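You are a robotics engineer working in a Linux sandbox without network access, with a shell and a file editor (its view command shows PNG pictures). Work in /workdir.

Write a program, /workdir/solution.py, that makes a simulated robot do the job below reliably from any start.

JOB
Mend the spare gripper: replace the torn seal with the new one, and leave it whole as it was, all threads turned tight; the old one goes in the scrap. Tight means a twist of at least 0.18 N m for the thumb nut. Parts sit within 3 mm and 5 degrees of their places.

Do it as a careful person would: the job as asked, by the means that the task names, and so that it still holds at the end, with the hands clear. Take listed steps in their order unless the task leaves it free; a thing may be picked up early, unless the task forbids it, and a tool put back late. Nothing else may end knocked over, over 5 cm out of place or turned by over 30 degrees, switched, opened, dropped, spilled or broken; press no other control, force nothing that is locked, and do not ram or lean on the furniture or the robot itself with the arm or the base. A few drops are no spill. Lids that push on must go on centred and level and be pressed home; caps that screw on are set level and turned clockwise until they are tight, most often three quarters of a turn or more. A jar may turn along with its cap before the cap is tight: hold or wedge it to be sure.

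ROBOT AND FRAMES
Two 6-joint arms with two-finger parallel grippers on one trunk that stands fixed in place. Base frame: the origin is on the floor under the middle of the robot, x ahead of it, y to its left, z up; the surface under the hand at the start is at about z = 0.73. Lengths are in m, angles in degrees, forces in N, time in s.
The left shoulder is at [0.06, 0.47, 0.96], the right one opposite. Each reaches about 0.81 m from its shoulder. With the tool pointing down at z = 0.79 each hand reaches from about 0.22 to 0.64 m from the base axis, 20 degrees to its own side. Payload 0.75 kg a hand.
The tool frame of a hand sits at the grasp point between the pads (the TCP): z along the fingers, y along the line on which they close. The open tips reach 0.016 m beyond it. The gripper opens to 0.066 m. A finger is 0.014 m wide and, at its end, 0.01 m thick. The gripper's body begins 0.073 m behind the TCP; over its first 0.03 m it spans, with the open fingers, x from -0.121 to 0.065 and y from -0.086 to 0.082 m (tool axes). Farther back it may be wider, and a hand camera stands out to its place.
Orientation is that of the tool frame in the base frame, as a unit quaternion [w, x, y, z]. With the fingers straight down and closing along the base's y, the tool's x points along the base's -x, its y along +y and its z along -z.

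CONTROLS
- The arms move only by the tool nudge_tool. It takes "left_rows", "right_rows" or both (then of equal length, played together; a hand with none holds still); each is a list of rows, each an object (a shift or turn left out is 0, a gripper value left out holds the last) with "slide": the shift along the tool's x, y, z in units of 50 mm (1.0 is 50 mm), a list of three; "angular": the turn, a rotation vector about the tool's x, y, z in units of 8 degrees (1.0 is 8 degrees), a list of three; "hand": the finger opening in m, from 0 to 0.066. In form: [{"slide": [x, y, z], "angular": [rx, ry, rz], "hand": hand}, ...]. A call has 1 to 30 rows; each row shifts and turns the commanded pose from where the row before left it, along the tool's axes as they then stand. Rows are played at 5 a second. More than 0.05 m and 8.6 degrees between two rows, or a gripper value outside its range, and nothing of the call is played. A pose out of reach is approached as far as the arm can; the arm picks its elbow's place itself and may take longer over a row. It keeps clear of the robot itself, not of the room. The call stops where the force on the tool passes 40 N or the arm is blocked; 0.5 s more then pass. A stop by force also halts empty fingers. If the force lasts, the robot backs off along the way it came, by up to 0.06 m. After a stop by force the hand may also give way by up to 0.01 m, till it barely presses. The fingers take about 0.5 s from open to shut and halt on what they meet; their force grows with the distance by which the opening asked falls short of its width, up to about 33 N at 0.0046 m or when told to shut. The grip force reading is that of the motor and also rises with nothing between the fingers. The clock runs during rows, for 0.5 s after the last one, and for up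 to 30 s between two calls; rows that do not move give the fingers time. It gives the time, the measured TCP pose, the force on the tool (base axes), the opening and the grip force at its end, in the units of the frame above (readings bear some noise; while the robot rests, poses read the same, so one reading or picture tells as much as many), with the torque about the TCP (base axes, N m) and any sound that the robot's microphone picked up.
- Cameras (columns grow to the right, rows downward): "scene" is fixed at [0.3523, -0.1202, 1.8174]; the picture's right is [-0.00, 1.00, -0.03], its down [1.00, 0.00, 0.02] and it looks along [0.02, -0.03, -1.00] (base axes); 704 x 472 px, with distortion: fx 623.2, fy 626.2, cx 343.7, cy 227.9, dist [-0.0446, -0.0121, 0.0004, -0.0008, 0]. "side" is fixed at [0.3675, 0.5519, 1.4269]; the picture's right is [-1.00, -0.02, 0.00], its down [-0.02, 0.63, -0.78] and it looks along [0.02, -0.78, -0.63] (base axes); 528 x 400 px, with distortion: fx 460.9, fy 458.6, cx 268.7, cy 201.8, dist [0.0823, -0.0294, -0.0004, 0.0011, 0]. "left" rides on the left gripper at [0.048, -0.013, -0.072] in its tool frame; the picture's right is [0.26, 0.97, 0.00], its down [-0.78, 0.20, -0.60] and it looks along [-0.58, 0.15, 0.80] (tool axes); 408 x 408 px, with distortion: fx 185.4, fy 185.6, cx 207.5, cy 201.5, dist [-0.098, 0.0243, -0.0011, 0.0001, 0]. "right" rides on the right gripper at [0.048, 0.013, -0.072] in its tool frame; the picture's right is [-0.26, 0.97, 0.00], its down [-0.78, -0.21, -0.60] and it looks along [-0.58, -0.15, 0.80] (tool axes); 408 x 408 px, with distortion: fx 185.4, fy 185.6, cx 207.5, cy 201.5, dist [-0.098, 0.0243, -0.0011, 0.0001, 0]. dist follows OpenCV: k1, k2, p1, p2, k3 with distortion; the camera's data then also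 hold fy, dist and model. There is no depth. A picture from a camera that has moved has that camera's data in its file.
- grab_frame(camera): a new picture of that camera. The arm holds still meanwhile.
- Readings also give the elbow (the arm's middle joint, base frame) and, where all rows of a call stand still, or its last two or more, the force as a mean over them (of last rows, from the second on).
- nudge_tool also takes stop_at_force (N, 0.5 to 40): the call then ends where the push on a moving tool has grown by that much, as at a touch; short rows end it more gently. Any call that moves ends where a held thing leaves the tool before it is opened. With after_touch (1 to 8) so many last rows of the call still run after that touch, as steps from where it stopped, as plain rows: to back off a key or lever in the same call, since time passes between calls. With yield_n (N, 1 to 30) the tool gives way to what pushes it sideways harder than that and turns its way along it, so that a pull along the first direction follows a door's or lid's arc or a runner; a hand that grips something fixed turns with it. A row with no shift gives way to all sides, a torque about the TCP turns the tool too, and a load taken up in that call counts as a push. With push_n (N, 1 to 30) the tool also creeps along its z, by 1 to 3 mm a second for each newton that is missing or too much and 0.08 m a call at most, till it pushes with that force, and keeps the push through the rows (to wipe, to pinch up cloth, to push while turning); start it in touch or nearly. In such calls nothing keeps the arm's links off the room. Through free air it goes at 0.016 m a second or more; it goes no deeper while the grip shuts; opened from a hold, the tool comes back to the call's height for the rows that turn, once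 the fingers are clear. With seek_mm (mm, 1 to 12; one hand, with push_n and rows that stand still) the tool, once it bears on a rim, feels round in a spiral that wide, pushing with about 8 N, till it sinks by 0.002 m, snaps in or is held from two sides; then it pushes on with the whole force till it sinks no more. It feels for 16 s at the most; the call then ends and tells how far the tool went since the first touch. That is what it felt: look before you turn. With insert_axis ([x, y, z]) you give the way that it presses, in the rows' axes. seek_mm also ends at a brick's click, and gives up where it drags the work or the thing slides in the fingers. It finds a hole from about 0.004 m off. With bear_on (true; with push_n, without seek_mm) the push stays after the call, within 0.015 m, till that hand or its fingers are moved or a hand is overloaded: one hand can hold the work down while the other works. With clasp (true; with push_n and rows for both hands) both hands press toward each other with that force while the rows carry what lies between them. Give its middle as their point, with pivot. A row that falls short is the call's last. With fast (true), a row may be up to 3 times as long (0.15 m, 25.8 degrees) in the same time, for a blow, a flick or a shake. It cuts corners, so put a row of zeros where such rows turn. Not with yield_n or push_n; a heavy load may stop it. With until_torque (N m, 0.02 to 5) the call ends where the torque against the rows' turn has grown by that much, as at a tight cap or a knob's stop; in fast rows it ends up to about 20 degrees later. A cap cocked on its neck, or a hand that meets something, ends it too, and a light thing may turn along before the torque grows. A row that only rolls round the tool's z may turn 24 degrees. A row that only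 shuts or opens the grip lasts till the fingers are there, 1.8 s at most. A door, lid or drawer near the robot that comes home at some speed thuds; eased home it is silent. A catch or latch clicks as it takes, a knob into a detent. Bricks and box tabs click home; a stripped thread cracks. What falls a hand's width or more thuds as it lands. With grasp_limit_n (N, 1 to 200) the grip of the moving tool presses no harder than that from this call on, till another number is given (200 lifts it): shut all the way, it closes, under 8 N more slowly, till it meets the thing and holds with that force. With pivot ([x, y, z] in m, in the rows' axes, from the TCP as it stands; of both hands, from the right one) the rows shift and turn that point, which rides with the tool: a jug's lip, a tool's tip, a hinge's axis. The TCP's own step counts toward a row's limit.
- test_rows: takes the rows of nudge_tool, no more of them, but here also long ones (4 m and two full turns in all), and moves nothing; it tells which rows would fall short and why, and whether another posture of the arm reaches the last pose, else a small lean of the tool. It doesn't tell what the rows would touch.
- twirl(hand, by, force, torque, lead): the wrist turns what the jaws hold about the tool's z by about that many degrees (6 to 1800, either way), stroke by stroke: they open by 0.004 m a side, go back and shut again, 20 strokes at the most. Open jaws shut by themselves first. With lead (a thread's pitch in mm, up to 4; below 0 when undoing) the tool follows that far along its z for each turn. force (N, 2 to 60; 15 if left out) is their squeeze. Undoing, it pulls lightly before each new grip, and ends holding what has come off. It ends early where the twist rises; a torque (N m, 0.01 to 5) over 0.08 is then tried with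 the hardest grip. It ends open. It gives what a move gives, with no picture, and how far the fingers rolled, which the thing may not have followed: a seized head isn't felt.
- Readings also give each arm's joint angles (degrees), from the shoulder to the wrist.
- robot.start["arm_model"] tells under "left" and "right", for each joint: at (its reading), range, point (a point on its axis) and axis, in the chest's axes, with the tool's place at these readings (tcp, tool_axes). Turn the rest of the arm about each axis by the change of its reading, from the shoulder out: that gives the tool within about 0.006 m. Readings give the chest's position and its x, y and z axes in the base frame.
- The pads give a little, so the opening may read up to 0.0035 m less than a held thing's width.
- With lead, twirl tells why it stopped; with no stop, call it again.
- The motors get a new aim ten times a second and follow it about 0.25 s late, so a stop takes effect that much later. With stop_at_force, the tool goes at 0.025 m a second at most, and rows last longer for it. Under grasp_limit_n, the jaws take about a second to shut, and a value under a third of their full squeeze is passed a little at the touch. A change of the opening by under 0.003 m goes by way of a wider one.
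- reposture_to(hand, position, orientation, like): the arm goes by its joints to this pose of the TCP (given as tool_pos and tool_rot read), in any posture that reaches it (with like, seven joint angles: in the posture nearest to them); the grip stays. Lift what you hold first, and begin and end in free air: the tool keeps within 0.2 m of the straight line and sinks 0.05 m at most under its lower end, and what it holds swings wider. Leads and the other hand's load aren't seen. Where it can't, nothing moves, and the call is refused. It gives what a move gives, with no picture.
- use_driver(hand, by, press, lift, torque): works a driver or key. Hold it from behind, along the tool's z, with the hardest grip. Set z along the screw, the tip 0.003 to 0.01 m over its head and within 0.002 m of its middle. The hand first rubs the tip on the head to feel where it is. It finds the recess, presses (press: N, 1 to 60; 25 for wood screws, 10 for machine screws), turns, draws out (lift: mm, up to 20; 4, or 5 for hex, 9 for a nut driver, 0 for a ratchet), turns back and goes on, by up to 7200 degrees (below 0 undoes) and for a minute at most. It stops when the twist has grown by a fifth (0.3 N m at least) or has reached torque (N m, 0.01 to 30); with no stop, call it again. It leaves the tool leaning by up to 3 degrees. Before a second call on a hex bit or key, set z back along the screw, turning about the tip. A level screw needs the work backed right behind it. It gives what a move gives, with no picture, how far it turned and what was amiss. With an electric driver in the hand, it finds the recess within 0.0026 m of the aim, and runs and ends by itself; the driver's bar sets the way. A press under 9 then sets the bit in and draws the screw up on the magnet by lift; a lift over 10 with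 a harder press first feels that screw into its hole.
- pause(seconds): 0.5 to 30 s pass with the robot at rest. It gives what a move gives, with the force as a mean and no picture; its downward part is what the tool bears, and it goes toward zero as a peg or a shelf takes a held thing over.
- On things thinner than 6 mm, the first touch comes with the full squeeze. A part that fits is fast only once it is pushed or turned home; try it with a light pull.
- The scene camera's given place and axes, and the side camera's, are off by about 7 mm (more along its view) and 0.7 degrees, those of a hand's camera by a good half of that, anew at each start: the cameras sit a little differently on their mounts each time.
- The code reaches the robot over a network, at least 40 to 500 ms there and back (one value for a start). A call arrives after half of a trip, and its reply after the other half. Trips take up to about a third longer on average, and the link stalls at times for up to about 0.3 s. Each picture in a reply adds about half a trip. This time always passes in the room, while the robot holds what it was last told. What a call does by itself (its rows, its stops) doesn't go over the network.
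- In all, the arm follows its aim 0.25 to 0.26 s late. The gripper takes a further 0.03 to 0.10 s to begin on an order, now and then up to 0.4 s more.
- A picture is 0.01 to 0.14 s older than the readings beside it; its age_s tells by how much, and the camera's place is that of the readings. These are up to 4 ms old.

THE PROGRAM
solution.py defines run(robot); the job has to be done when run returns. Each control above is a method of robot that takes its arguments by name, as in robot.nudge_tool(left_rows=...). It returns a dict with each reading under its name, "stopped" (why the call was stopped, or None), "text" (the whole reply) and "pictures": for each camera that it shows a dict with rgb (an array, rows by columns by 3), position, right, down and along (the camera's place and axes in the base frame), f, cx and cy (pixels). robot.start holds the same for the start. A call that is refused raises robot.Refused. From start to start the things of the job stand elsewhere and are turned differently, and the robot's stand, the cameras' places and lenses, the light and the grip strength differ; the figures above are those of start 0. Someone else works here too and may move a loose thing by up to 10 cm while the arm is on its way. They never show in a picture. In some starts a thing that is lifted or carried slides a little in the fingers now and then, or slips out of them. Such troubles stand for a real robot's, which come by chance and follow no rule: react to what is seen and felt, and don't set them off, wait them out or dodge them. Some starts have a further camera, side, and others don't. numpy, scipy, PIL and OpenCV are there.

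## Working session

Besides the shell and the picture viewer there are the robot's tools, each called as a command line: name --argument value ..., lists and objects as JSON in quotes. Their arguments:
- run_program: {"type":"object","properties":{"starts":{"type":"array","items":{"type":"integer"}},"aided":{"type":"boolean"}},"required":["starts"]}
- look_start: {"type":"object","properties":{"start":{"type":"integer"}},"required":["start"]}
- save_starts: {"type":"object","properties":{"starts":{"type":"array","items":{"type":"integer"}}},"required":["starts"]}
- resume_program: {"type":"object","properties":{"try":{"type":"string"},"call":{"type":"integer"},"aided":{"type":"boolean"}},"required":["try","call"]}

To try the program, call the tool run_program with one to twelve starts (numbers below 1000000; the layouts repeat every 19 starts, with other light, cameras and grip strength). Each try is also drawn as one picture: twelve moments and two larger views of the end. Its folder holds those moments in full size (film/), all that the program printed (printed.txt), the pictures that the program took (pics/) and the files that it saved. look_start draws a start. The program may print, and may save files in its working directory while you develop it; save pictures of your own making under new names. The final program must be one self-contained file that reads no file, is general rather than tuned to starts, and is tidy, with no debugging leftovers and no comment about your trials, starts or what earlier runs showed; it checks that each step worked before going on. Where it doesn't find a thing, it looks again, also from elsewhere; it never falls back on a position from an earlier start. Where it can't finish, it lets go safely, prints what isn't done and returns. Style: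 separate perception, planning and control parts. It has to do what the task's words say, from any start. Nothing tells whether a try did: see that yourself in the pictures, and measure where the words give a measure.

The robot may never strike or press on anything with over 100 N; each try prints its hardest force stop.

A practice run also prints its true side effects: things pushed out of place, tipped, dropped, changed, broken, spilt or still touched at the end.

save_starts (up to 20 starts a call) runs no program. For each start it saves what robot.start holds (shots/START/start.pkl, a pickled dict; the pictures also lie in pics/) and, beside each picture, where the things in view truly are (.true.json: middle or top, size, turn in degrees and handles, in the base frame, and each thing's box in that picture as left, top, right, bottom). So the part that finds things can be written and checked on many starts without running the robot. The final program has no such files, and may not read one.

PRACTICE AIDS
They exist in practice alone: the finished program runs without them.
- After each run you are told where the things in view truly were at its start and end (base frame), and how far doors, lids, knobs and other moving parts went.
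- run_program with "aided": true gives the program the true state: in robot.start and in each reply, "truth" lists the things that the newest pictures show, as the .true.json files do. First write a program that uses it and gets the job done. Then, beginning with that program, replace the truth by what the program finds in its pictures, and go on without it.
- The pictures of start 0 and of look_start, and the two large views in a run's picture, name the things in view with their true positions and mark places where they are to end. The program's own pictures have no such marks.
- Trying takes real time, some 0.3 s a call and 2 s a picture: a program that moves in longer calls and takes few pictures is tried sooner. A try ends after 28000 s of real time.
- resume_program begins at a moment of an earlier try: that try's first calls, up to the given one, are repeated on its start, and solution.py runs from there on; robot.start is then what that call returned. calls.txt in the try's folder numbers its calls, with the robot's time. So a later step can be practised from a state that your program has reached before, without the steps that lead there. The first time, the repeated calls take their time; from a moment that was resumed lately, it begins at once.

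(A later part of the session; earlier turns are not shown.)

```bash
cd /workdir; ls; cat build.sh; diff -r tmp/src_054 src; wc -l src/*
```

```text
__pycache__
build.sh
calls.py
dev.py
dev.txt
devlog.py
e1.py
e10.py
e11.py
e12.py
e13.py
e14.py
e15.py
e16.py
e17.py
e18.py
e19.py
e2.py
e20.py
e21.py
e22.py
e23.py
e24.py
e25.py
e26.py
e3.py
e4.py
e5.py
e6.py
e7.py
e8.py
e9.py
ed.py
exp1.py
exp2.py
exp3.py
exp4.py
exp5.py
expbase.py
jfit.py
kin_dev.py
lg.sh
model_dev.py
mont.py
off.py
pics
pv.py
runs
shots
solution.py
src
start0
t1.py
t10.py
t11.py
t12.py
t12b.py
t13.py
t14.py
t15.py
t16.py
t17.py
t18.py
t19.py
t2.py
t20.py
t21.py
t22.py
t23.py
t24.py
t25.py
t26.py
t27.py
t28.py
t29.py
t3.py
t30.py
t31.py
t32.py
t33.py
t34.py
t35.py
t36.py
t37.py
t38.py
t39.py
t4.py
t40.py
t41.py
t42.py
t43.py
t44.py
t45.py
t46.py
t47.py
t48.py
t49.py
t5.py
t50.py
t51.py
t52.py
t6.py
t60.py
t61.py
t62.py
t63.py
t64.py
t65.py
t66.py
t67.py
t68.py
t69.py
t7.py
t70.py
t71.py
t72.py
t73.py
t74.py
t75.py
t76.py
t77.py
t78.py
t79.py
t8.py
t9.py
tmp
x_ck.py
x_ds.py
x_hook.py
x_lean.py
x_monkey.py
x_r.py
x_res.py
x_short.py
x_side.py
x_survey.py
x_tray.py
#!/bin/bash
# usage: build.sh main.py [...]  (dev)   |  build.sh final
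cd /workdir
if [ "$1" = final ]; then cat src/[a-z]_*.py > solution.py; else cat src/[a-z]_*.py devlog.py "$@" > solution.py; fi
python3 -m py_compile solution.py
diff -r tmp/src_054/d_world.py src/d_world.py
62c62
<         self.strange, self.spare_margins = np.zeros(MAP_SHAPE, np.float32), 2
---
>         self.strange, self.pared = np.zeros(MAP_SHAPE, np.float32), 0
176,177c176,177
<         """Gives up some of the margin by which the strange things were at first taken to be larger than they look."""
<         if self.spare_margins:
---
>         """Gives up some of the margin that was at first kept from the strange things and from the table's sides."""
>         if self.pared < 2:
179c179
<             self.spare_margins -= 1
---
>             self.pared += 1
diff -r tmp/src_054/f_planning.py src/f_planning.py
7c7
< SIDE = 0.62                                              # the arms keep within this far of the robot's middle
---
> SIDE, LEEWAY = 0.62, 7 * MM                              # how far the arms go to the sides; more with each pared margin
9d8
< BOUNDS = [PLATFORM, *(box(1, 0.2, 0, 2, (0, side * (SIDE + 0.2))) for side in (1, -1))]
51c50,51
<         for corners in sorted([*BOUNDS, *bench.solids(without)], key=lambda corners: corners[:, 2].max()):
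---
>         walls = [box(1, 0.2, 0, 2, (0, side * (SIDE + bench.pared * LEEWAY + 0.2))) for side in (1, -1)]
>         for corners in sorted([PLATFORM, *walls, *bench.solids(without)], key=lambda corners: corners[:, 2].max()):
426c426
<     for back in np.arange(0, 0.26, 0.03):
---
>     for back in np.arange(0, min(np.linalg.norm(target[:2] - arm.linkage.shoulder[:2]) - 0.15, 0.26), 0.03):
diff -r tmp/src_054/g_arm.py src/g_arm.py
53c53,54
<         """Takes in how far each joint fell short of its aim after a move in free air; returns the command's drift."""
---
>         """Takes in how far each joint fell short of its aim after a move in free air; returns the command's drift.
>         A gross miss is believed only when it comes again."""
62c63,64
<         state = keep * state + gain @ np.clip(short[moved] + slope @ (state - keep * state), -limit, limit)
---
>         surprise = short[moved] + slope @ (state - keep * state)
>         state = keep * state + gain @ np.clip(surprise, -limit, limit)
64a67,68
>         if np.any(np.abs(surprise) > limit + DEG):
>             self.doubt_command(q, np.abs(surprise).max())
120c124
<             stopped = self.reply["stopped"]
---
>             stopped = self.reply["stopped"] or ("a row fell short" if "out of reach" in self.reply["text"] else None)
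diff -r tmp/src_054/h_skills.py src/h_skills.py
34c34,35
<         if arm.glide((rise, CAREFUL), *((T, CRUISE) for T in way), (goal, CAREFUL), opening=opening):
---
>         stopped = arm.glide((rise, CAREFUL), *((T, CRUISE) for T in way), (goal, CAREFUL), opening=opening)
>         if stopped or np.linalg.norm(gap(arm.tool, goal)[:3]) > 35 * MM:
   116 src/a_geometry.py
   386 src/b_vision.py
   161 src/c_models.py
    94 src/d_calibration.py
   189 src/d_world.py
   266 src/d_zeyes.py
    86 src/e_kinematics.py
   449 src/f_planning.py
   142 src/f_rake.py
   225 src/g_arm.py
   326 src/h_skills.py
   163 src/z_job.py
  2603 total
```

```bash
cd /workdir; cat src/g_arm.py
```

```text
# ----------------------------------------------------------------------------
# Control: one arm
# ----------------------------------------------------------------------------

class Trouble(Exception):
    """A step did not work."""


class Slipped(Trouble):
    """The held thing has left the jaws."""


class Missing(Exception):
    """A thing is nowhere to be seen."""


def reading_pose(reply, side):
    w, x, y, z = reply[side + "_tool_rot"]
    return pose(reply[side + "_tool_pos"], Rotation.from_quat([x, y, z, w]).as_matrix())


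class Friction:
    """Kalman filter over how far each joint's command must lie from its reading: by its sag, and by its play either
    way. The rows are relative, so it also finds by how much the robot's command has drifted from the one kept here."""

    PLAY = np.array([0.14, 0.55, 0.36, 0.15, 0.19, 0.18]) * DEG
    STRAY = np.array([0.08, 0.2, 0.18, 0.08, 0.12, 0.1]) * DEG
    WEIGHT = np.array([-1.15, -0.3, -0.4, 0.55]) * DEG

    def __init__(self, linkage):
        self.linkage = linkage
        self.state = np.r_[np.zeros(6), self.PLAY, self.WEIGHT]
        self.covariance = np.diag(np.r_[self.STRAY, 0.22 * self.PLAY, np.full(4, 0.2 * DEG), np.zeros(6)] ** 2)

    @staticmethod
    def slope(q, way):
        upper, fore = np.sin(q[1]), np.sin(q[1] + q[2])
        weight = np.zeros((6, 4))
        weight[1], weight[2, 2] = (upper, fore, 0, way[1] * max(upper, 0)), fore
        return np.c_[np.eye(6), np.diag(way), weight]

    def aim(self, q, way=np.zeros(6)):
        """The command that brings the joints, each moving its way, to these angles, or with no way lets them rest."""
        return q + self.slope(q, way) @ self.state

    def doubt_command(self, q, angles):
        lever = self.linkage.jacobian(q, np.zeros(3)) * angles
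        self.covariance[-6:, -6:] += lever @ lever.T

    def learn(self, q, way, short, travel):
        """Takes in how far each joint fell short of its aim after a move in free air; returns the command's drift.
        A gross miss is believed only when it comes again."""
        keep = np.r_[np.full(6, np.exp(-0.1 - travel / (10 * DEG))), np.ones(16)]
        P = self.covariance * np.outer(keep, keep)
        P[:6, :6] += np.diag((1 - keep[:6] ** 2) * self.STRAY ** 2)
        moved = np.abs(way) == 1
        slope = np.c_[self.slope(q, way), -np.linalg.inv(self.linkage.jacobian(q, np.zeros(3)))][moved]
        doubt = slope @ P @ slope.T + np.eye(moved.sum()) * (0.06 * DEG) ** 2
        gain, limit = P @ slope.T @ np.linalg.inv(doubt), 3 * np.sqrt(np.diag(doubt))
        state = np.r_[self.state, np.zeros(6)]
        surprise = short[moved] + slope @ (state - keep * state)
        state = keep * state + gain @ np.clip(surprise, -limit, limit)
        state[6:12] = np.clip(state[6:12], 0.5 * self.PLAY, 1.8 * self.PLAY)
        self.state, self.covariance = state[:-6], P - gain @ slope @ P
        if np.any(np.abs(surprise) > limit + DEG):
            self.doubt_command(q, np.abs(surprise).max())
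        return step(state[-6:])


class Arm:
    """Moves one hand to true poses in spite of its joints' offsets, sag and friction."""

    def __init__(self, robot, side, linkage, calibration):
        self.robot, self.side, self.linkage, self.calibration = robot, side, linkage, calibration
        self.reply = robot.start
        self.given_mount = inv(reading_pose(self.reply, side)) @ Picture(robot.start["pictures"][side]).reported
        self.mount = self.given_mount
        self.friction = Friction(linkage)
        self.command = linkage.tool(self.friction.aim(self.q))
        self.friction.doubt_command(self.q, 0.7 * DEG)
        self.held = None
        self.heard = ""
        self.sightings = 0

    @property
    def q(self):
        return self.linkage.angles(reading_pose(self.reply, self.side))

    @property
    def tool(self):
        return self.calibration.true_tool(self.side, self.q)

    @property
    def width(self):
        return self.reply[self.side + "_gripper_width"]

    @property
    def force(self):
        return np.array(self.reply[self.side + "_wrist_force"])

    @property
    def twist(self):
        """The torque that resists a clockwise roll."""
        return -reading_pose(self.reply, self.side)[:3, 2] @ self.reply[self.side + "_moment"]

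    def angles_for(self, T):
        return self.calibration.angles_for(self.side, T)

    def look(self):
        return View(self, self.robot.grab_frame(camera=self.side)["pictures"][self.side])

    def send(self, rows, **options):
        """Plays rows of (twist, opening); returns why the arm stopped early, if it did."""
        for first in range(0, len(rows), 30):
            batch, command = [], self.command
            for move, opening in rows[first:first + 30]:
                batch.append({"slide": (move[:3] / 0.05).tolist(), "angular": (move[3:] / (8 * DEG)).tolist()})
                if opening is not None:
                    batch[-1]["hand"] = float(opening)
                command = command @ step(move)
            self.reply = self.robot.nudge_tool(**{self.side + "_rows": batch}, **options)
            stopped = self.reply["stopped"] or ("a row fell short" if "out of reach" in self.reply["text"] else None)
            if stopped:                                  # the robot then holds the arm about where it stands
                command = self.linkage.tool(0.2 * self.q + 0.8 * self.friction.aim(self.q))
            self.command = command
            self.friction.doubt_command(self.q, 1.5 * Friction.PLAY if stopped else 0.025 * DEG)
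            self.heard += " " + str(self.reply.get("heard") or "")
            if self.held and (self.width < 6 * MM or "left the tool" in (stopped or "")):
                raise Slipped(f"the {self.held.thing.name} slipped out of the jaws")
            if stopped:
                return stopped
        return None

    def rows_to(self, aims, opening=None):
        """The rows that command these angles one after another."""
        rows, here = [], self.command
        for q in aims:
            target = self.linkage.tool(q)
            whole = gap(here, target)
            parts = int(np.ceil(max(np.linalg.norm(whole[:3]) / 0.048, np.linalg.norm(whole[3:]) / (8.4 * DEG), 1e-6)))
            for remaining in range(parts, 0, -1):
                move = gap(here, target) / remaining
                rows.append((move, None if rows else opening))
                here = here @ step(move)
        return rows

    def follow(self, path, opening=None, free=True, **options):
        """Runs along a list of angles, leading each joint by its friction, and relaxes at the end."""
        start = here = self.q
        way, aims = np.zeros(6), []
        for q in path:
            way, here = np.clip(way + (q - here) / (0.05 * DEG), -1, 1), q
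            aims.append(self.friction.aim(q, way))
        stopped = self.send(self.rows_to([*aims, aims[-1], aims[-1], self.friction.aim(here)], opening), **options)
        if free and not stopped:
            self.command = self.friction.learn(here, way, here - self.q, np.abs(here - start)[:3].max()) @ self.command
        return stopped

    def glide(self, *legs, **options):
        """Moves the tool along straight legs, each a pose and a pace per row, with eased corners and ends."""
        track = [self.tool]
        for T, pace in legs:
            track += trace(track[-1], T, self.angles_for, pace)
        return self.follow(eased(np.array([self.q, *map(self.angles_for, track[1:])])), **options)

    def relax(self, opening=None):
        """Takes the push off the hand where it stands, and then sets the jaws."""
        rows = self.rows_to([self.friction.aim(self.q)])
        self.send(rows if opening is None else [*rows, (np.zeros(6), opening), (np.zeros(6), None)])

    def grip(self, opening):
        """Sets the jaws, a little higher up if their tips catch on what is under them; returns how wide they stand."""
        for _ in range(3):
            if not self.send([(np.zeros(6), opening), (np.zeros(6), None)]):
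                return self.width
            self.sink(-1.5 * MM)
        raise Trouble(f"the {self.side} jaws are blocked")

    def roll(self, angle, rate=22 * DEG, **options):
        count = int(np.ceil(abs(angle) / rate))
        return self.send([(np.r_[np.zeros(5), angle / count], None)] * count, **options)

    def lever(self, point):
        """How a point of the tool moves, and the tool turns, with each joint."""
        return self.linkage.jacobian(self.q, apply(reading_pose(self.reply, self.side), point))

    def settle(self, T, point=(0, 0, 0), across=1.0 * MM, height=1.5 * MM, spin=1.0 * DEG, tries=3, free=True):
        """Brings a point of the tool to where it is with the tool at T, by the shoulder and the wrist if they can."""
        for left in range(tries, -1, -1):
            now = self.tool
            miss = np.r_[apply(T, point) - apply(now, point), rotvec(T[:3, :3] @ now[:3, :3].T)]
            sideways, askew = np.linalg.norm(miss[:2]), np.linalg.norm(miss[3:5]) > 1.6 * DEG
            if sideways < across and abs(miss[2]) < height and abs(miss[5]) < spin and not askew:
                return True
            if not left:
                return False
            change = self.angles_for(T) - self.q
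            if not askew and sideways < 3 * MM and abs(miss[2]) < 6 * MM:
                used = [True, True, abs(miss[2]) > 0.8 * height, abs(miss[5]) > 0.6 * spin]
                joints, axes = np.array([3, 4, 1, 5])[used], np.array([0, 1, 2, 5])[used]
                change = np.zeros(6)
                change[joints] = np.linalg.lstsq(self.lever(point)[np.ix_(axes, joints)], miss[axes], rcond=None)[0]
            if self.follow([self.q + change], free=free):
                return False

    def lifted(self, T, height):
        """The pose from which the shoulder alone lowers the tool by that height to T."""
        q = self.angles_for(T)
        q[1] += height / self.linkage.jacobian(q)[2, 1]
        return self.calibration.true_tool(self.side, q)

    def sink(self, depth):
        """Lowers the tool by the shoulder alone, so that the other joints' friction cannot bend its way."""
        change = np.eye(6)[1] * -depth / self.lever(np.zeros(3))[2, 1]
        return self.follow([self.q + part * change for part in (0.25, 0.5, 0.75, 1)], free=False)

    def stir(self, depth, point, centre, radius):
        """Bears down like sink while the wrist leads a point of the tool in a spiral round a centre nearby."""
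        lever = self.lever(point)
        down = np.eye(6)[1] * -depth / lever[2, 1]
        sideways = np.eye(6)[:, 3:5] @ np.linalg.inv(lever[:2, 3:5])
        spiral = [radius * np.sin(angle) * rot((0, 0, 6 * angle))[:2, 0] for angle in np.linspace(0, np.pi, 22)]
        return self.follow([self.q + down + sideways @ (centre + offset) for offset in spiral], free=False)
```

```bash
cd /workdir; cat src/h_skills.py
```

```text
# ----------------------------------------------------------------------------
# Control: what the hands can do
# ----------------------------------------------------------------------------

CRUISE, CAREFUL, GENTLE = 32 * MM, 9 * MM, 5 * MM       # the tool's way in one row
SAG = 9 * MM                                             # how far a held thing may slide or droop on its way
PRESS = 3 * MM                                           # how far a thing is aimed beyond where it comes to rest
BORNE = 9                                                # N from below, beyond which it surely has
STROKE, NUT_CLEAR = 155 * DEG, 34 * MM                   # half a stroke of the wrist; the jaws' opening between strokes
NUT_GRIP = 23 * MM                                       # the tool over a nut's seat, with its tips clear of the plate
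SNUG, FIRM, TIGHT = 0.12, 0.23, 0.31                     # N m beyond the wrist's own friction


class Hands:
    """Looks, takes, carries, fits and screws, with one hand over the bench at a time."""

    def __init__(self, bench, arms):
        self.bench, self.arms, self.eyes = bench, arms, Eyes(bench)
        self.headroom = 18 * MM

    def travel(self, arm, goal, opening=None):
        """Sends the other hand home and goes to a pose."""
        for other in self.arms:
            if other is not arm:
                self.go_home(other)
        self.cross(arm, goal, opening)

    def cross(self, arm, goal, opening=None):
        """Goes to a pose over whatever is in the way."""
        points = loaded_points(arm, max(arm.width, opening or 0))
        rise, *way = route(arm, goal, Terrain(self.bench), points, self.headroom + (SAG if arm.held else 0))
        stopped = arm.glide((rise, CAREFUL), *((T, CRUISE) for T in way), (goal, CAREFUL), opening=opening)
        if stopped or np.linalg.norm(gap(arm.tool, goal)[:3]) > 35 * MM:
            self.headroom += 15 * MM
            self.bench.shun(goal[:3, 3])
            raise Trouble(f"the {arm.side} hand met something on its way")

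    def go_home(self, arm):
        if np.linalg.norm(arm.tool[:3, 3] - home_of(arm)[:3, 3]) > 40 * MM:
            self.cross(arm, home_of(arm))

    def look_at(self, arm, target, height, yaw=0.0):
        """A view of a point from that high over the table, or None if the arm cannot get one."""
        T = viewpoint(arm, target, height, Terrain(self.bench), yaw)
        if T is None:
            return None
        self.travel(arm, T, None if arm.held else OPEN)
        return arm.look()

    def look_past(self, arm, T):
        """A view from beside a pose, so that the held thing does not hide what is under it."""
        self.travel(arm, min((T @ shift(y=side * 60 * MM) for side in (1, -1)), key=lambda T: T[0, 3]))
        return arm.look()

    def find(self, thing):
        """Looks for a thing round where it was last seen, from one place after another; after several sightings
        that came to nothing, from other places first."""
        looks = search_pattern(thing.last_seen, self.bench.stand[:3, 3])
        first = 2 * max(len(thing.tried) - 2, 0) % len(looks)
        for target, height, yaw, radius in looks[first:] + looks[:first]:
            arm = min([arm for arm in self.arms if arm.held] or self.arms,
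                      key=lambda arm: np.linalg.norm(target - arm.linkage.shoulder) + 0.1 * self.arms.index(arm))
            view = self.look_at(arm, target, height, yaw * DEG)
            if view is None:
                continue
            self.eyes.sight_tray(view)
            for leaning in (False, True)[len(thing.tried) > 1:]:
                T = self.eyes.search(view, thing, target, radius, leaning)
                if T is not None:
                    thing.found_again = np.linalg.norm(T[:3, 3] - thing.last_seen) < 18 * MM and len(thing.tried) > 1
                    return self.bench.note(thing, T)
        raise Missing(f"the {thing.name} cannot be found")

    def confirm(self, view, thing):
        if not self.eyes.verify(view, thing):
            raise Trouble(f"the {thing.name} is not where it was")

    def reach(self, plan):
        """Brings the open jaws round a thing; returns the tool's aim."""
        arm, hold, thing = plan.arm, plan.hold, plan.hold.thing
        thing.tried.append(plan.tool)
        self.travel(arm, backed(plan.tool, hover_height(hold)), hold.grasp.opening)
        view = arm.look()
        if not thing.seated:
            self.eyes.sight_tray(view)
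        self.confirm(view, thing)
        T = adjusted(self.bench, plan)
        if T is None:
            raise Trouble(f"the {thing.name} lies otherwise than planned")
        above = backed(T, hover_height(hold) - 22 * MM)
        arm.glide((above, CAREFUL))
        arm.settle(above, across=1.8 * MM, height=5 * MM, spin=2 * DEG)
        stopped = arm.glide((T, CAREFUL), free=False)
        if not stopped:
            arm.settle(T, across=2 * MM, height=1.2 * MM, spin=3 * DEG, tries=2, free=False)
        if stopped or gap(arm.tool, T)[2] > 6.5 * MM:
            raise Trouble(f"the jaws met something on their way to the {thing.name}")
        return T

    def take(self, plan):
        arm, hold, thing = plan.arm, plan.hold, plan.hold.thing
        T = self.reach(plan)
        if thing.kind is NUT and thing.seated:
            resting = self.unscrew(arm, thing)
            hold.T = shift(z=resting[2, 3] - self.bench.where(thing)[2, 3] - hold.T[2, 3]) @ hold.T
        elif hold.grasp.least - 3 * MM < arm.grip(0) < hold.grasp.width + 3 * MM:
            hold.T = shift(*gap(arm.tool, T)[:3] * (1, 0, 1)) @ hold.T
        else:
            raise Trouble(f"the jaws did not close well on the {thing.name}")
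        arm.held, thing.tried = hold, []
        self.bench.lose(thing, arm.tool[:3, 3])
        move = way_out(arm, self.bench)
        if move is not None:
            raised = shift(z=7 * MM) @ arm.tool
            arm.glide((raised, GENTLE), (move @ raised, GENTLE), free=False)

    def let_go(self, arm):
        """Opens the jaws without first easing off, backs away and looks at what was left there; returns that view."""
        hold, thing = arm.held, arm.held.thing
        self.bench.note(thing, tidied(thing.kind, arm.tool @ hold.T))
        arm.held = None
        arm.grip(hold.grasp.release)
        arm.glide((backed(arm.tool, hover_height(hold)), CAREFUL))
        view = arm.look()
        self.confirm(view, thing)
        return view

    def set_down(self, arm, goal):
        T = goal @ inv(arm.held.T)
        self.travel(arm, shift(z=14 * MM) @ T)
        for height in (PRESS / 2, -PRESS):
            if arm.glide((shift(z=height) @ T, GENTLE), free=False) or arm.force[2] > BORNE:
                break
        return self.let_go(arm)

    def scrap(self, arm, goal):
        """Lays the held thing into the tray, after a look past it to see that the tray is still there."""
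        bench, hold = self.bench, arm.held
        view = self.look_past(arm, shift(z=70 * MM) @ goal @ inv(hold.T))
        self.eyes.check_hold(view)
        if not self.eyes.verify(view, bench.tray):
            self.find(bench.tray)
        goal, _ = best_goal(arm, hold, arm.tool, tray_goals(bench), Terrain(bench))
        if goal is None:
            raise Trouble(f"the {hold.thing.name} cannot go into the tray as it is held")
        self.confirm(self.set_down(arm, goal), bench.tray)

    def fit(self, arm, goal):
        """Threads the held part on to its posts or studs and lets it go on its seat. It aims a little short, since
        bearing down stretches the arm."""
        hold, bench, thing = arm.held, self.bench, arm.held.thing
        seat = min((bench.seat_of(thing) @ alike for alike in thing.kind.alike),
                   key=lambda T: np.linalg.norm(gap(bench.stand @ T, goal)))
        gates = {NUT: [STUD_TOP + MM], FINGER: [POST_TOP]}.get(thing.kind, [POST_TOP, STUD_TOP])
        back = unit((arm.linkage.shoulder - goal[:3, 3]) * (1, 1, 0))

        def tool_at(height, short=MM):
            return shift(*short * back) @ bench.stand @ shift(z=height - seat[2, 3]) @ seat @ inv(hold.T)

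        def height():
            return (arm.tool @ hold.T)[2, 3] - bench.level

        def passes(gate, short, radii):
            T = arm.lifted(tool_at(gate, short), 3.5 * MM)
            if np.linalg.norm(gap(arm.tool, T)[:3]) > 5 * MM:
                arm.glide((T, GENTLE))
            arm.settle(T, hold.T[:3, 3], across=0.7 * MM, height=2 * MM, spin=0.5 * MM / thing.kind.radius)
            for attempt in range(3):
                depth = height() - gate + (4 + attempt) * MM
                miss = apply(tool_at(gate, short), hold.T[:3, 3]) - apply(arm.tool, hold.T[:3, 3])
                if attempt:
                    arm.stir(depth, hold.T[:3, 3], miss[:2], radii[attempt])
                else:
                    arm.sink(depth)
                if height() < gate - 2.5 * MM:
                    return True
            return False

        for again, (short, *radii) in enumerate((mm(1, 0, 1.5, 3), mm(2.5, 0, 3, 4.5), mm(0, 0, 3, 6))):
            if again and thing.kind.slab:
                self.eyes.sight_stand(self.look_past(arm, tool_at(gates[0] + 45 * MM)))
            self.travel(arm, tool_at(gates[0] + 22 * MM))
            view = arm.look()
            if not self.eyes.check_hold(view):
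                raise Trouble(f"the {thing.name} has shifted in the jaws")
            self.eyes.sight_stand(view)
            if strain(arm, tool_at(seat[2, 3])) == np.inf or tool_at(0)[2, 2] > -np.cos(30 * DEG):
                raise Trouble(f"the {thing.name} sits too crooked in the jaws")
            if all(passes(gate, short, radii) for gate in gates):
                break
        else:
            raise Trouble(f"the {thing.name} does not go on")
        arm.heard = ""
        if thing.kind is not NUT:
            for beyond in mm(5, 8, 11, 14):
                arm.glide((tool_at(seat[2, 3] - beyond), GENTLE), free=False)
                if clicked(arm) if thing.kind is FINGER else height() < seat[2, 3] + 1.5 * MM:
                    break
        self.let_go(arm)
        thing.fast = thing.seated and (thing.kind is not NUT) and (thing.kind is not FINGER or clicked(arm))

    def push(self, thing, pusher, start, end):
        """Pushes or drags a thing along, with the jaws or with a finger that is then put back. A claw bears on it the
        harder, the more often it has been tried."""
        arm, rake = pusher.arm, pusher.rake
        if rake:
            planned = rake.hold.T[:3, 3]
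            self.take(rake)
        thing.tried.append(start)
        self.travel(arm, backed(start, STEP_IN), pusher.opening)
        view, before = arm.look(), self.bench.where(thing)
        self.confirm(view, thing)
        move = shift(*(self.bench.where(thing) - before)[:2, 3], -pusher.press * min(len(thing.tried), 4))
        start, end = move @ start, move @ end
        if rake:
            self.eyes.check_hold(view)
            start, end = (T @ shift(*planned - rake.hold.T[:3, 3]) for T in (start, end))
        stroke = end[:3, 3] - start[:3, 3]
        stopped = arm.glide((start, GENTLE), free=False)
        if not stopped:
            tip = rake.hold.T[:3, 3] if rake else (0, 0, TIP_REACH)
            arm.settle(start, tip, across=2 * MM, spin=3 * DEG, tries=2, free=False)
            self.bench.lose(thing, self.bench.where(thing)[:3, 3] + stroke)
            stopped = arm.glide((end, GENTLE), free=False)
        here = arm.tool if stopped else end
        clear = here if stopped else shift(*-RUN_UP * unit(stroke)) @ end
        if arm.glide((clear, GENTLE), (backed(here, STEP_IN), CAREFUL), free=False) or stopped:
            raise Trouble(f"the {thing.name} cannot be pushed that way")
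        if rake:
            self.set_down(arm, rake.goal)

    def regrip(self, arm, nut, roll):
        """Opens the jaws a little, rolls the wrist back and takes the nut again."""
        arm.relax(NUT_CLEAR)
        T = pose((self.bench.stand @ nut.seat)[:3, 3] + (0, 0, NUT_GRIP), arm.tool[:3, :3])
        arm.settle(T, across=2.5 * MM, height=1.5 * MM, tries=2, free=False)
        arm.roll(roll - arm.q[5])
        if abs(arm.grip(0) - 2 * NUT_RADIUS) > 3.5 * MM:
            raise Trouble("the jaws did not close well on the thumb nut")

    def unscrew(self, arm, nut):
        """Turns a nut back till it follows a light pull; returns the tool's pose from before that pull."""
        for _ in range(20):
            self.regrip(arm, nut, STROKE)
            arm.roll(-2 * STROKE)
            nut.turned -= STROKE - arm.q[5]
            if nut.turned < -0.05 * NUT_THREAD:
                nut.fast, nut.turned, before = False, 0.0, arm.tool
                arm.sink(-8 * MM)
                if arm.tool[2, 3] - before[2, 3] > 2 * MM:
                    return before
        raise Trouble("a thumb nut does not come off")

    def screw_down(self, arm, nut):
        """Turns a nut on till it is tight and stays so under a new grip, since jaws that rub somewhere feel like a
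        tight nut too. One that binds too soon is turned back, to be started anew."""
        idle, bound, tight = [], -np.inf, False
        for count in range(50):
            if not count or tight or arm.q[5] > STROKE - 15 * DEG:
                self.regrip(arm, nut, -STROKE)
            before, again = arm.q[5], nut.turned - bound < 50 * DEG
            angle, rate = (60, 3) if again else (200, 8)
            stopped = arm.roll(min(STROKE - before, angle * DEG), rate * DEG, until_torque=SNUG)
            nut.turned += arm.q[5] - before
            if not stopped:
                idle.append(arm.twist)
            tight = stopped and self.draws_tight(arm, np.clip(np.median(idle), 0.03, 0.1) if idle else 0.1)
            if tight and again:
                if nut.turned < 0.7 * NUT_THREAD:
                    arm.glide((self.unscrew(arm, nut), GENTLE), free=False)
                return
            bound = nut.turned if tight else bound
        raise Trouble("a thumb nut does not get tight")

    @staticmethod
    def draws_tight(arm, friction):
        """Turns on in small steps; true if the twist grows to the full, or if the jaws slip round at nearly that."""
        peak = 0
        for count in range(20):
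            arm.roll(3 * DEG)
            twist = arm.twist - friction
            peak = max(peak, twist)
            if twist > TIGHT or (peak > FIRM and twist < peak - SNUG):
                return True
            if arm.q[5] > STROKE + 8 * DEG or (count > 2 and twist < SNUG / 2):
                break
        return False

    def tighten(self, plan):
        arm, nut = plan.arm, plan.hold.thing
        self.reach(plan)
        self.screw_down(arm, nut)
        arm.relax(NUT_CLEAR)
        arm.glide((backed(arm.tool, hover_height(plan.hold)), CAREFUL))
        if not nut.turned:
            raise Trouble("a thumb nut did not start straight")
        nut.fast = True
        self.eyes.sight_stand(arm.look())

    def recover(self, trouble):
        """After a step that failed: puts down what is still held and backs away with open jaws."""
        for arm in self.arms:
            hold = arm.held
            if hold and not isinstance(trouble, Slipped):
                arm.relax()
                terrain, kind = Terrain(self.bench), hold.thing.kind
                for rest in kind.rests:
                    goals = table_goals(self.bench, hold.thing, self.arms[0], arm, terrain, rest, arm.tool[:3, 3])
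                    goal, _ = best_goal(arm, hold, arm.tool, goals, terrain)
                    if goal is not None:
                        return self.set_down(arm, goal)
                room = terrain.clearance(arm.tool, loaded_points(arm, arm.width))
                arm.glide((shift(z=-max(room, 0)) @ arm.tool, CAREFUL), free=False)
            if hold:
                self.bench.lose(hold.thing, arm.tool[:3, 3])
                arm.held = None
            if Terrain(self.bench).clearance(arm.tool, hand_points(arm.width)) < 15 * MM or hold:
                arm.relax(min(OPEN, max(arm.width, 20 * MM) + 10 * MM))
                arm.glide((backed(arm.tool, 40 * MM), CAREFUL), free=False)


def clicked(arm):
    """Whether a catch was heard to take, and not to come undone since."""
    return arm.heard.rfind("snap") > arm.heard.rfind("pop")
```

```bash
cd /workdir; cat src/z_job.py; ./build.sh final; cp solution.py tmp/solution_058.py; rm -rf tmp/src_058; cp -r src tmp/src_058; python3 -m pyflakes solution.py 2>&1 | head; grep -n "open(\|imwrite\|truth\|pickle" solution.py | head
```

```text
# ----------------------------------------------------------------------------
# The job
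# ----------------------------------------------------------------------------

class Job:
    """Takes the spare gripper apart, changes its seal and puts it together again."""

    ATTEMPTS = 24

    def __init__(self, robot):
        start, sides = robot.start, ("right", "left")
        chest = pose(start["chest position"], Rotation.from_matrix(np.array(start["chest axes"]).T).as_matrix())
        linkages = {side: Linkage(start["arm_model"][side], chest) for side in sides}
        calibration = Calibration(linkages, {side: linkages[side].angles(reading_pose(start, side)) for side in sides})
        self.robot, self.bench = robot, Bench(calibration)
        self.arms = [Arm(robot, side, linkages[side], calibration) for side in sides]
        self.hands = Hands(self.bench, self.arms)
        bench = self.bench
        self.steps = [*((thing, "table") for thing in (*bench.fingers, *bench.nuts, bench.plate)), (bench.torn, "tray"),
                      *((thing, "seat") for thing in (bench.seal, bench.plate, *bench.nuts, *bench.fingers))]

    def survey(self):
        """Finds the spare gripper, calibrates both hands on it, finds the tray and the new seal and maps the table."""
        bench = self.bench
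        views = [self.calibrate_camera(arm) for arm in self.arms] + self.find_stand()
        self.arms.sort(key=lambda arm: np.linalg.norm(arm.linkage.shoulder - bench.stand[:3, 3]))
        views += self.calibrate_arms()
        self.spot(bench.tray, views, -0.2)
        self.spot(bench.seal, views[::-1], 0.2)
        for view in views:
            if view.arm is self.arms[0]:
                self.hands.eyes.sight_tray(view)
        T = bench.where(bench.seal)
        bench.note(bench.seal, upright((*T[:2, 3], bench.level + BLOCK_HIGH), yaw_of(T)))
        bench.chart(view.top(bench.level) for view in views)
        reserve_spots(bench, *self.arms)

    def calibrate_camera(self, arm):
        """Takes a hand home and finds where its camera sits; returns the view from there."""
        first = View(arm, self.robot.start["pictures"][arm.side])
        arm.glide((home_of(arm), CRUISE), opening=OPEN)
        view = arm.look()
        arm.mount = fit_mount(arm, [first, view])
        return view

    def find_stand(self):
        """Looks down on the table from one place after another till the spare gripper shows; returns the views."""
        views = []
        for x, y in ((0.33, -0.15), (0.33, 0.15), (0.42, -0.2), (0.42, 0.2), (0.3, 0), (0.4, -0.4), (0.4, 0.4)):
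            arm = self.arms[y > 0]
            self.hands.go_home(self.arms[y <= 0])
            arm.glide((upright((x, y, TABLE + 0.33)) @ FLIP, CRUISE))
            views.append(arm.look())
            if self.hands.eyes.sight_stand(views[-1]):
                return views
        raise Missing("the spare gripper cannot be found")

    def calibrate_arms(self):
        """Looks at the spare gripper twice with each hand; returns the views."""
        (worker, helper), views = self.arms, []
        for arm, aside, height, yaw in ((worker, (-0.02, -0.03), 0.28, 90), (worker, (-0.02, 0.03), 0.28, -90),
                                        (helper, (0, 0), 0.3, 0), (helper, (-0.06, 0.05), 0.26, 25)):
            view = self.hands.look_at(arm, self.bench.stand[:3, 3] + (*aside, 0), height, yaw * DEG)
            if view:
                self.hands.eyes.sight_stand(view)
                views.append(view)
        return views

    def spot(self, thing, views, aside):
        """Finds a thing in one of the views, or else goes looking for it, first that far beside the spare gripper."""
        for view in views:
            T = self.hands.eyes.search(view, thing, view.camera[:3, 3], 0.35)
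            if T is not None:
                return self.bench.note(thing, T)
        thing.last_seen = self.bench.stand[:3, 3] + (0, aside, 0)
        self.hands.find(thing)

    def arrived(self, thing, destination):
        if destination == "seat":
            return thing.seated and thing.fast
        if thing.seated:
            return False
        if destination == "tray":
            return self.bench.in_tray(thing) == 1
        return self.bench.height_of(thing) < 12 * MM and self.bench.in_tray(thing) == 0

    def advance(self, thing, destination):
        """Makes one move toward the destination."""
        hands = self.hands
        plan = plan_move(self.bench, self.arms, thing, destination)
        if plan is None:
            return self.dislodge(thing)
        if destination == "seat" and thing.seated and thing.kind is NUT:
            return hands.tighten(plan)
        hands.take(plan)
        if not plan.final:
            hands.set_down(plan.arm, plan.goal)
        elif destination == "tray":
            hands.scrap(plan.arm, plan.goal)
        else:
            hands.fit(plan.arm, plan.goal)

    def dislodge(self, thing):
        """Makes room round a thing that cannot be taken: pulls off a finger, to push it into the open with."""
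        bench = self.bench
        for finger in bench.fingers:
            if finger.seated and finger is not thing:
                self.steps.append((finger, "seat"))
                return self.advance(finger, "table")
        push = plan_push(bench, self.arms, thing)
        bench.pare()
        if not push:
            thing.tried.append(bench.where(thing))
            bench.lose(thing, bench.where(thing)[:3, 3])
            raise Trouble(f"there is no way to take the {thing.name}")
        self.hands.push(thing, *push)

    def bring(self, thing, destination):
        """Gets a thing to the table, into the tray or fast on its seat, in as many moves as it takes."""
        trouble = None
        for _ in range(self.ATTEMPTS):
            try:
                if trouble:
                    self.hands.recover(trouble)
                trouble = None
                for wanted in (self.bench.tray, thing):
                    if self.bench.where(wanted) is None:
                        self.hands.find(wanted)
                if self.arrived(thing, destination):
                    return
                self.advance(thing, destination)
            except (Trouble, self.robot.Refused) as error:
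                print("trying again:", error)
                trouble = error
        raise Trouble(f"the {thing.name} could not be brought to the {destination}")

    def mend(self):
        self.survey()
        while self.steps:
            self.bring(*self.steps[0])
            self.steps.pop(0)

    def withdraw(self, trouble):
        """Lets go of what is still held and takes the hands clear, as far as they can go."""
        for move in (partial(self.hands.recover, trouble), *(partial(self.hands.go_home, arm) for arm in self.arms)):
            try:
                move()
            except (Trouble, self.robot.Refused) as error:
                print("while withdrawing:", error)


def run(robot):
    job, trouble = Job(robot), None
    try:
        job.mend()
    except Exception as error:                           # whatever went wrong, the hands still have to let go
        trouble = error
        print("stopped:", error)
    job.withdraw(trouble)
    for thing, destination in job.steps:
        print(f"not done: {thing.name} to the {destination}")
python3.13: No module named pyflakes
```

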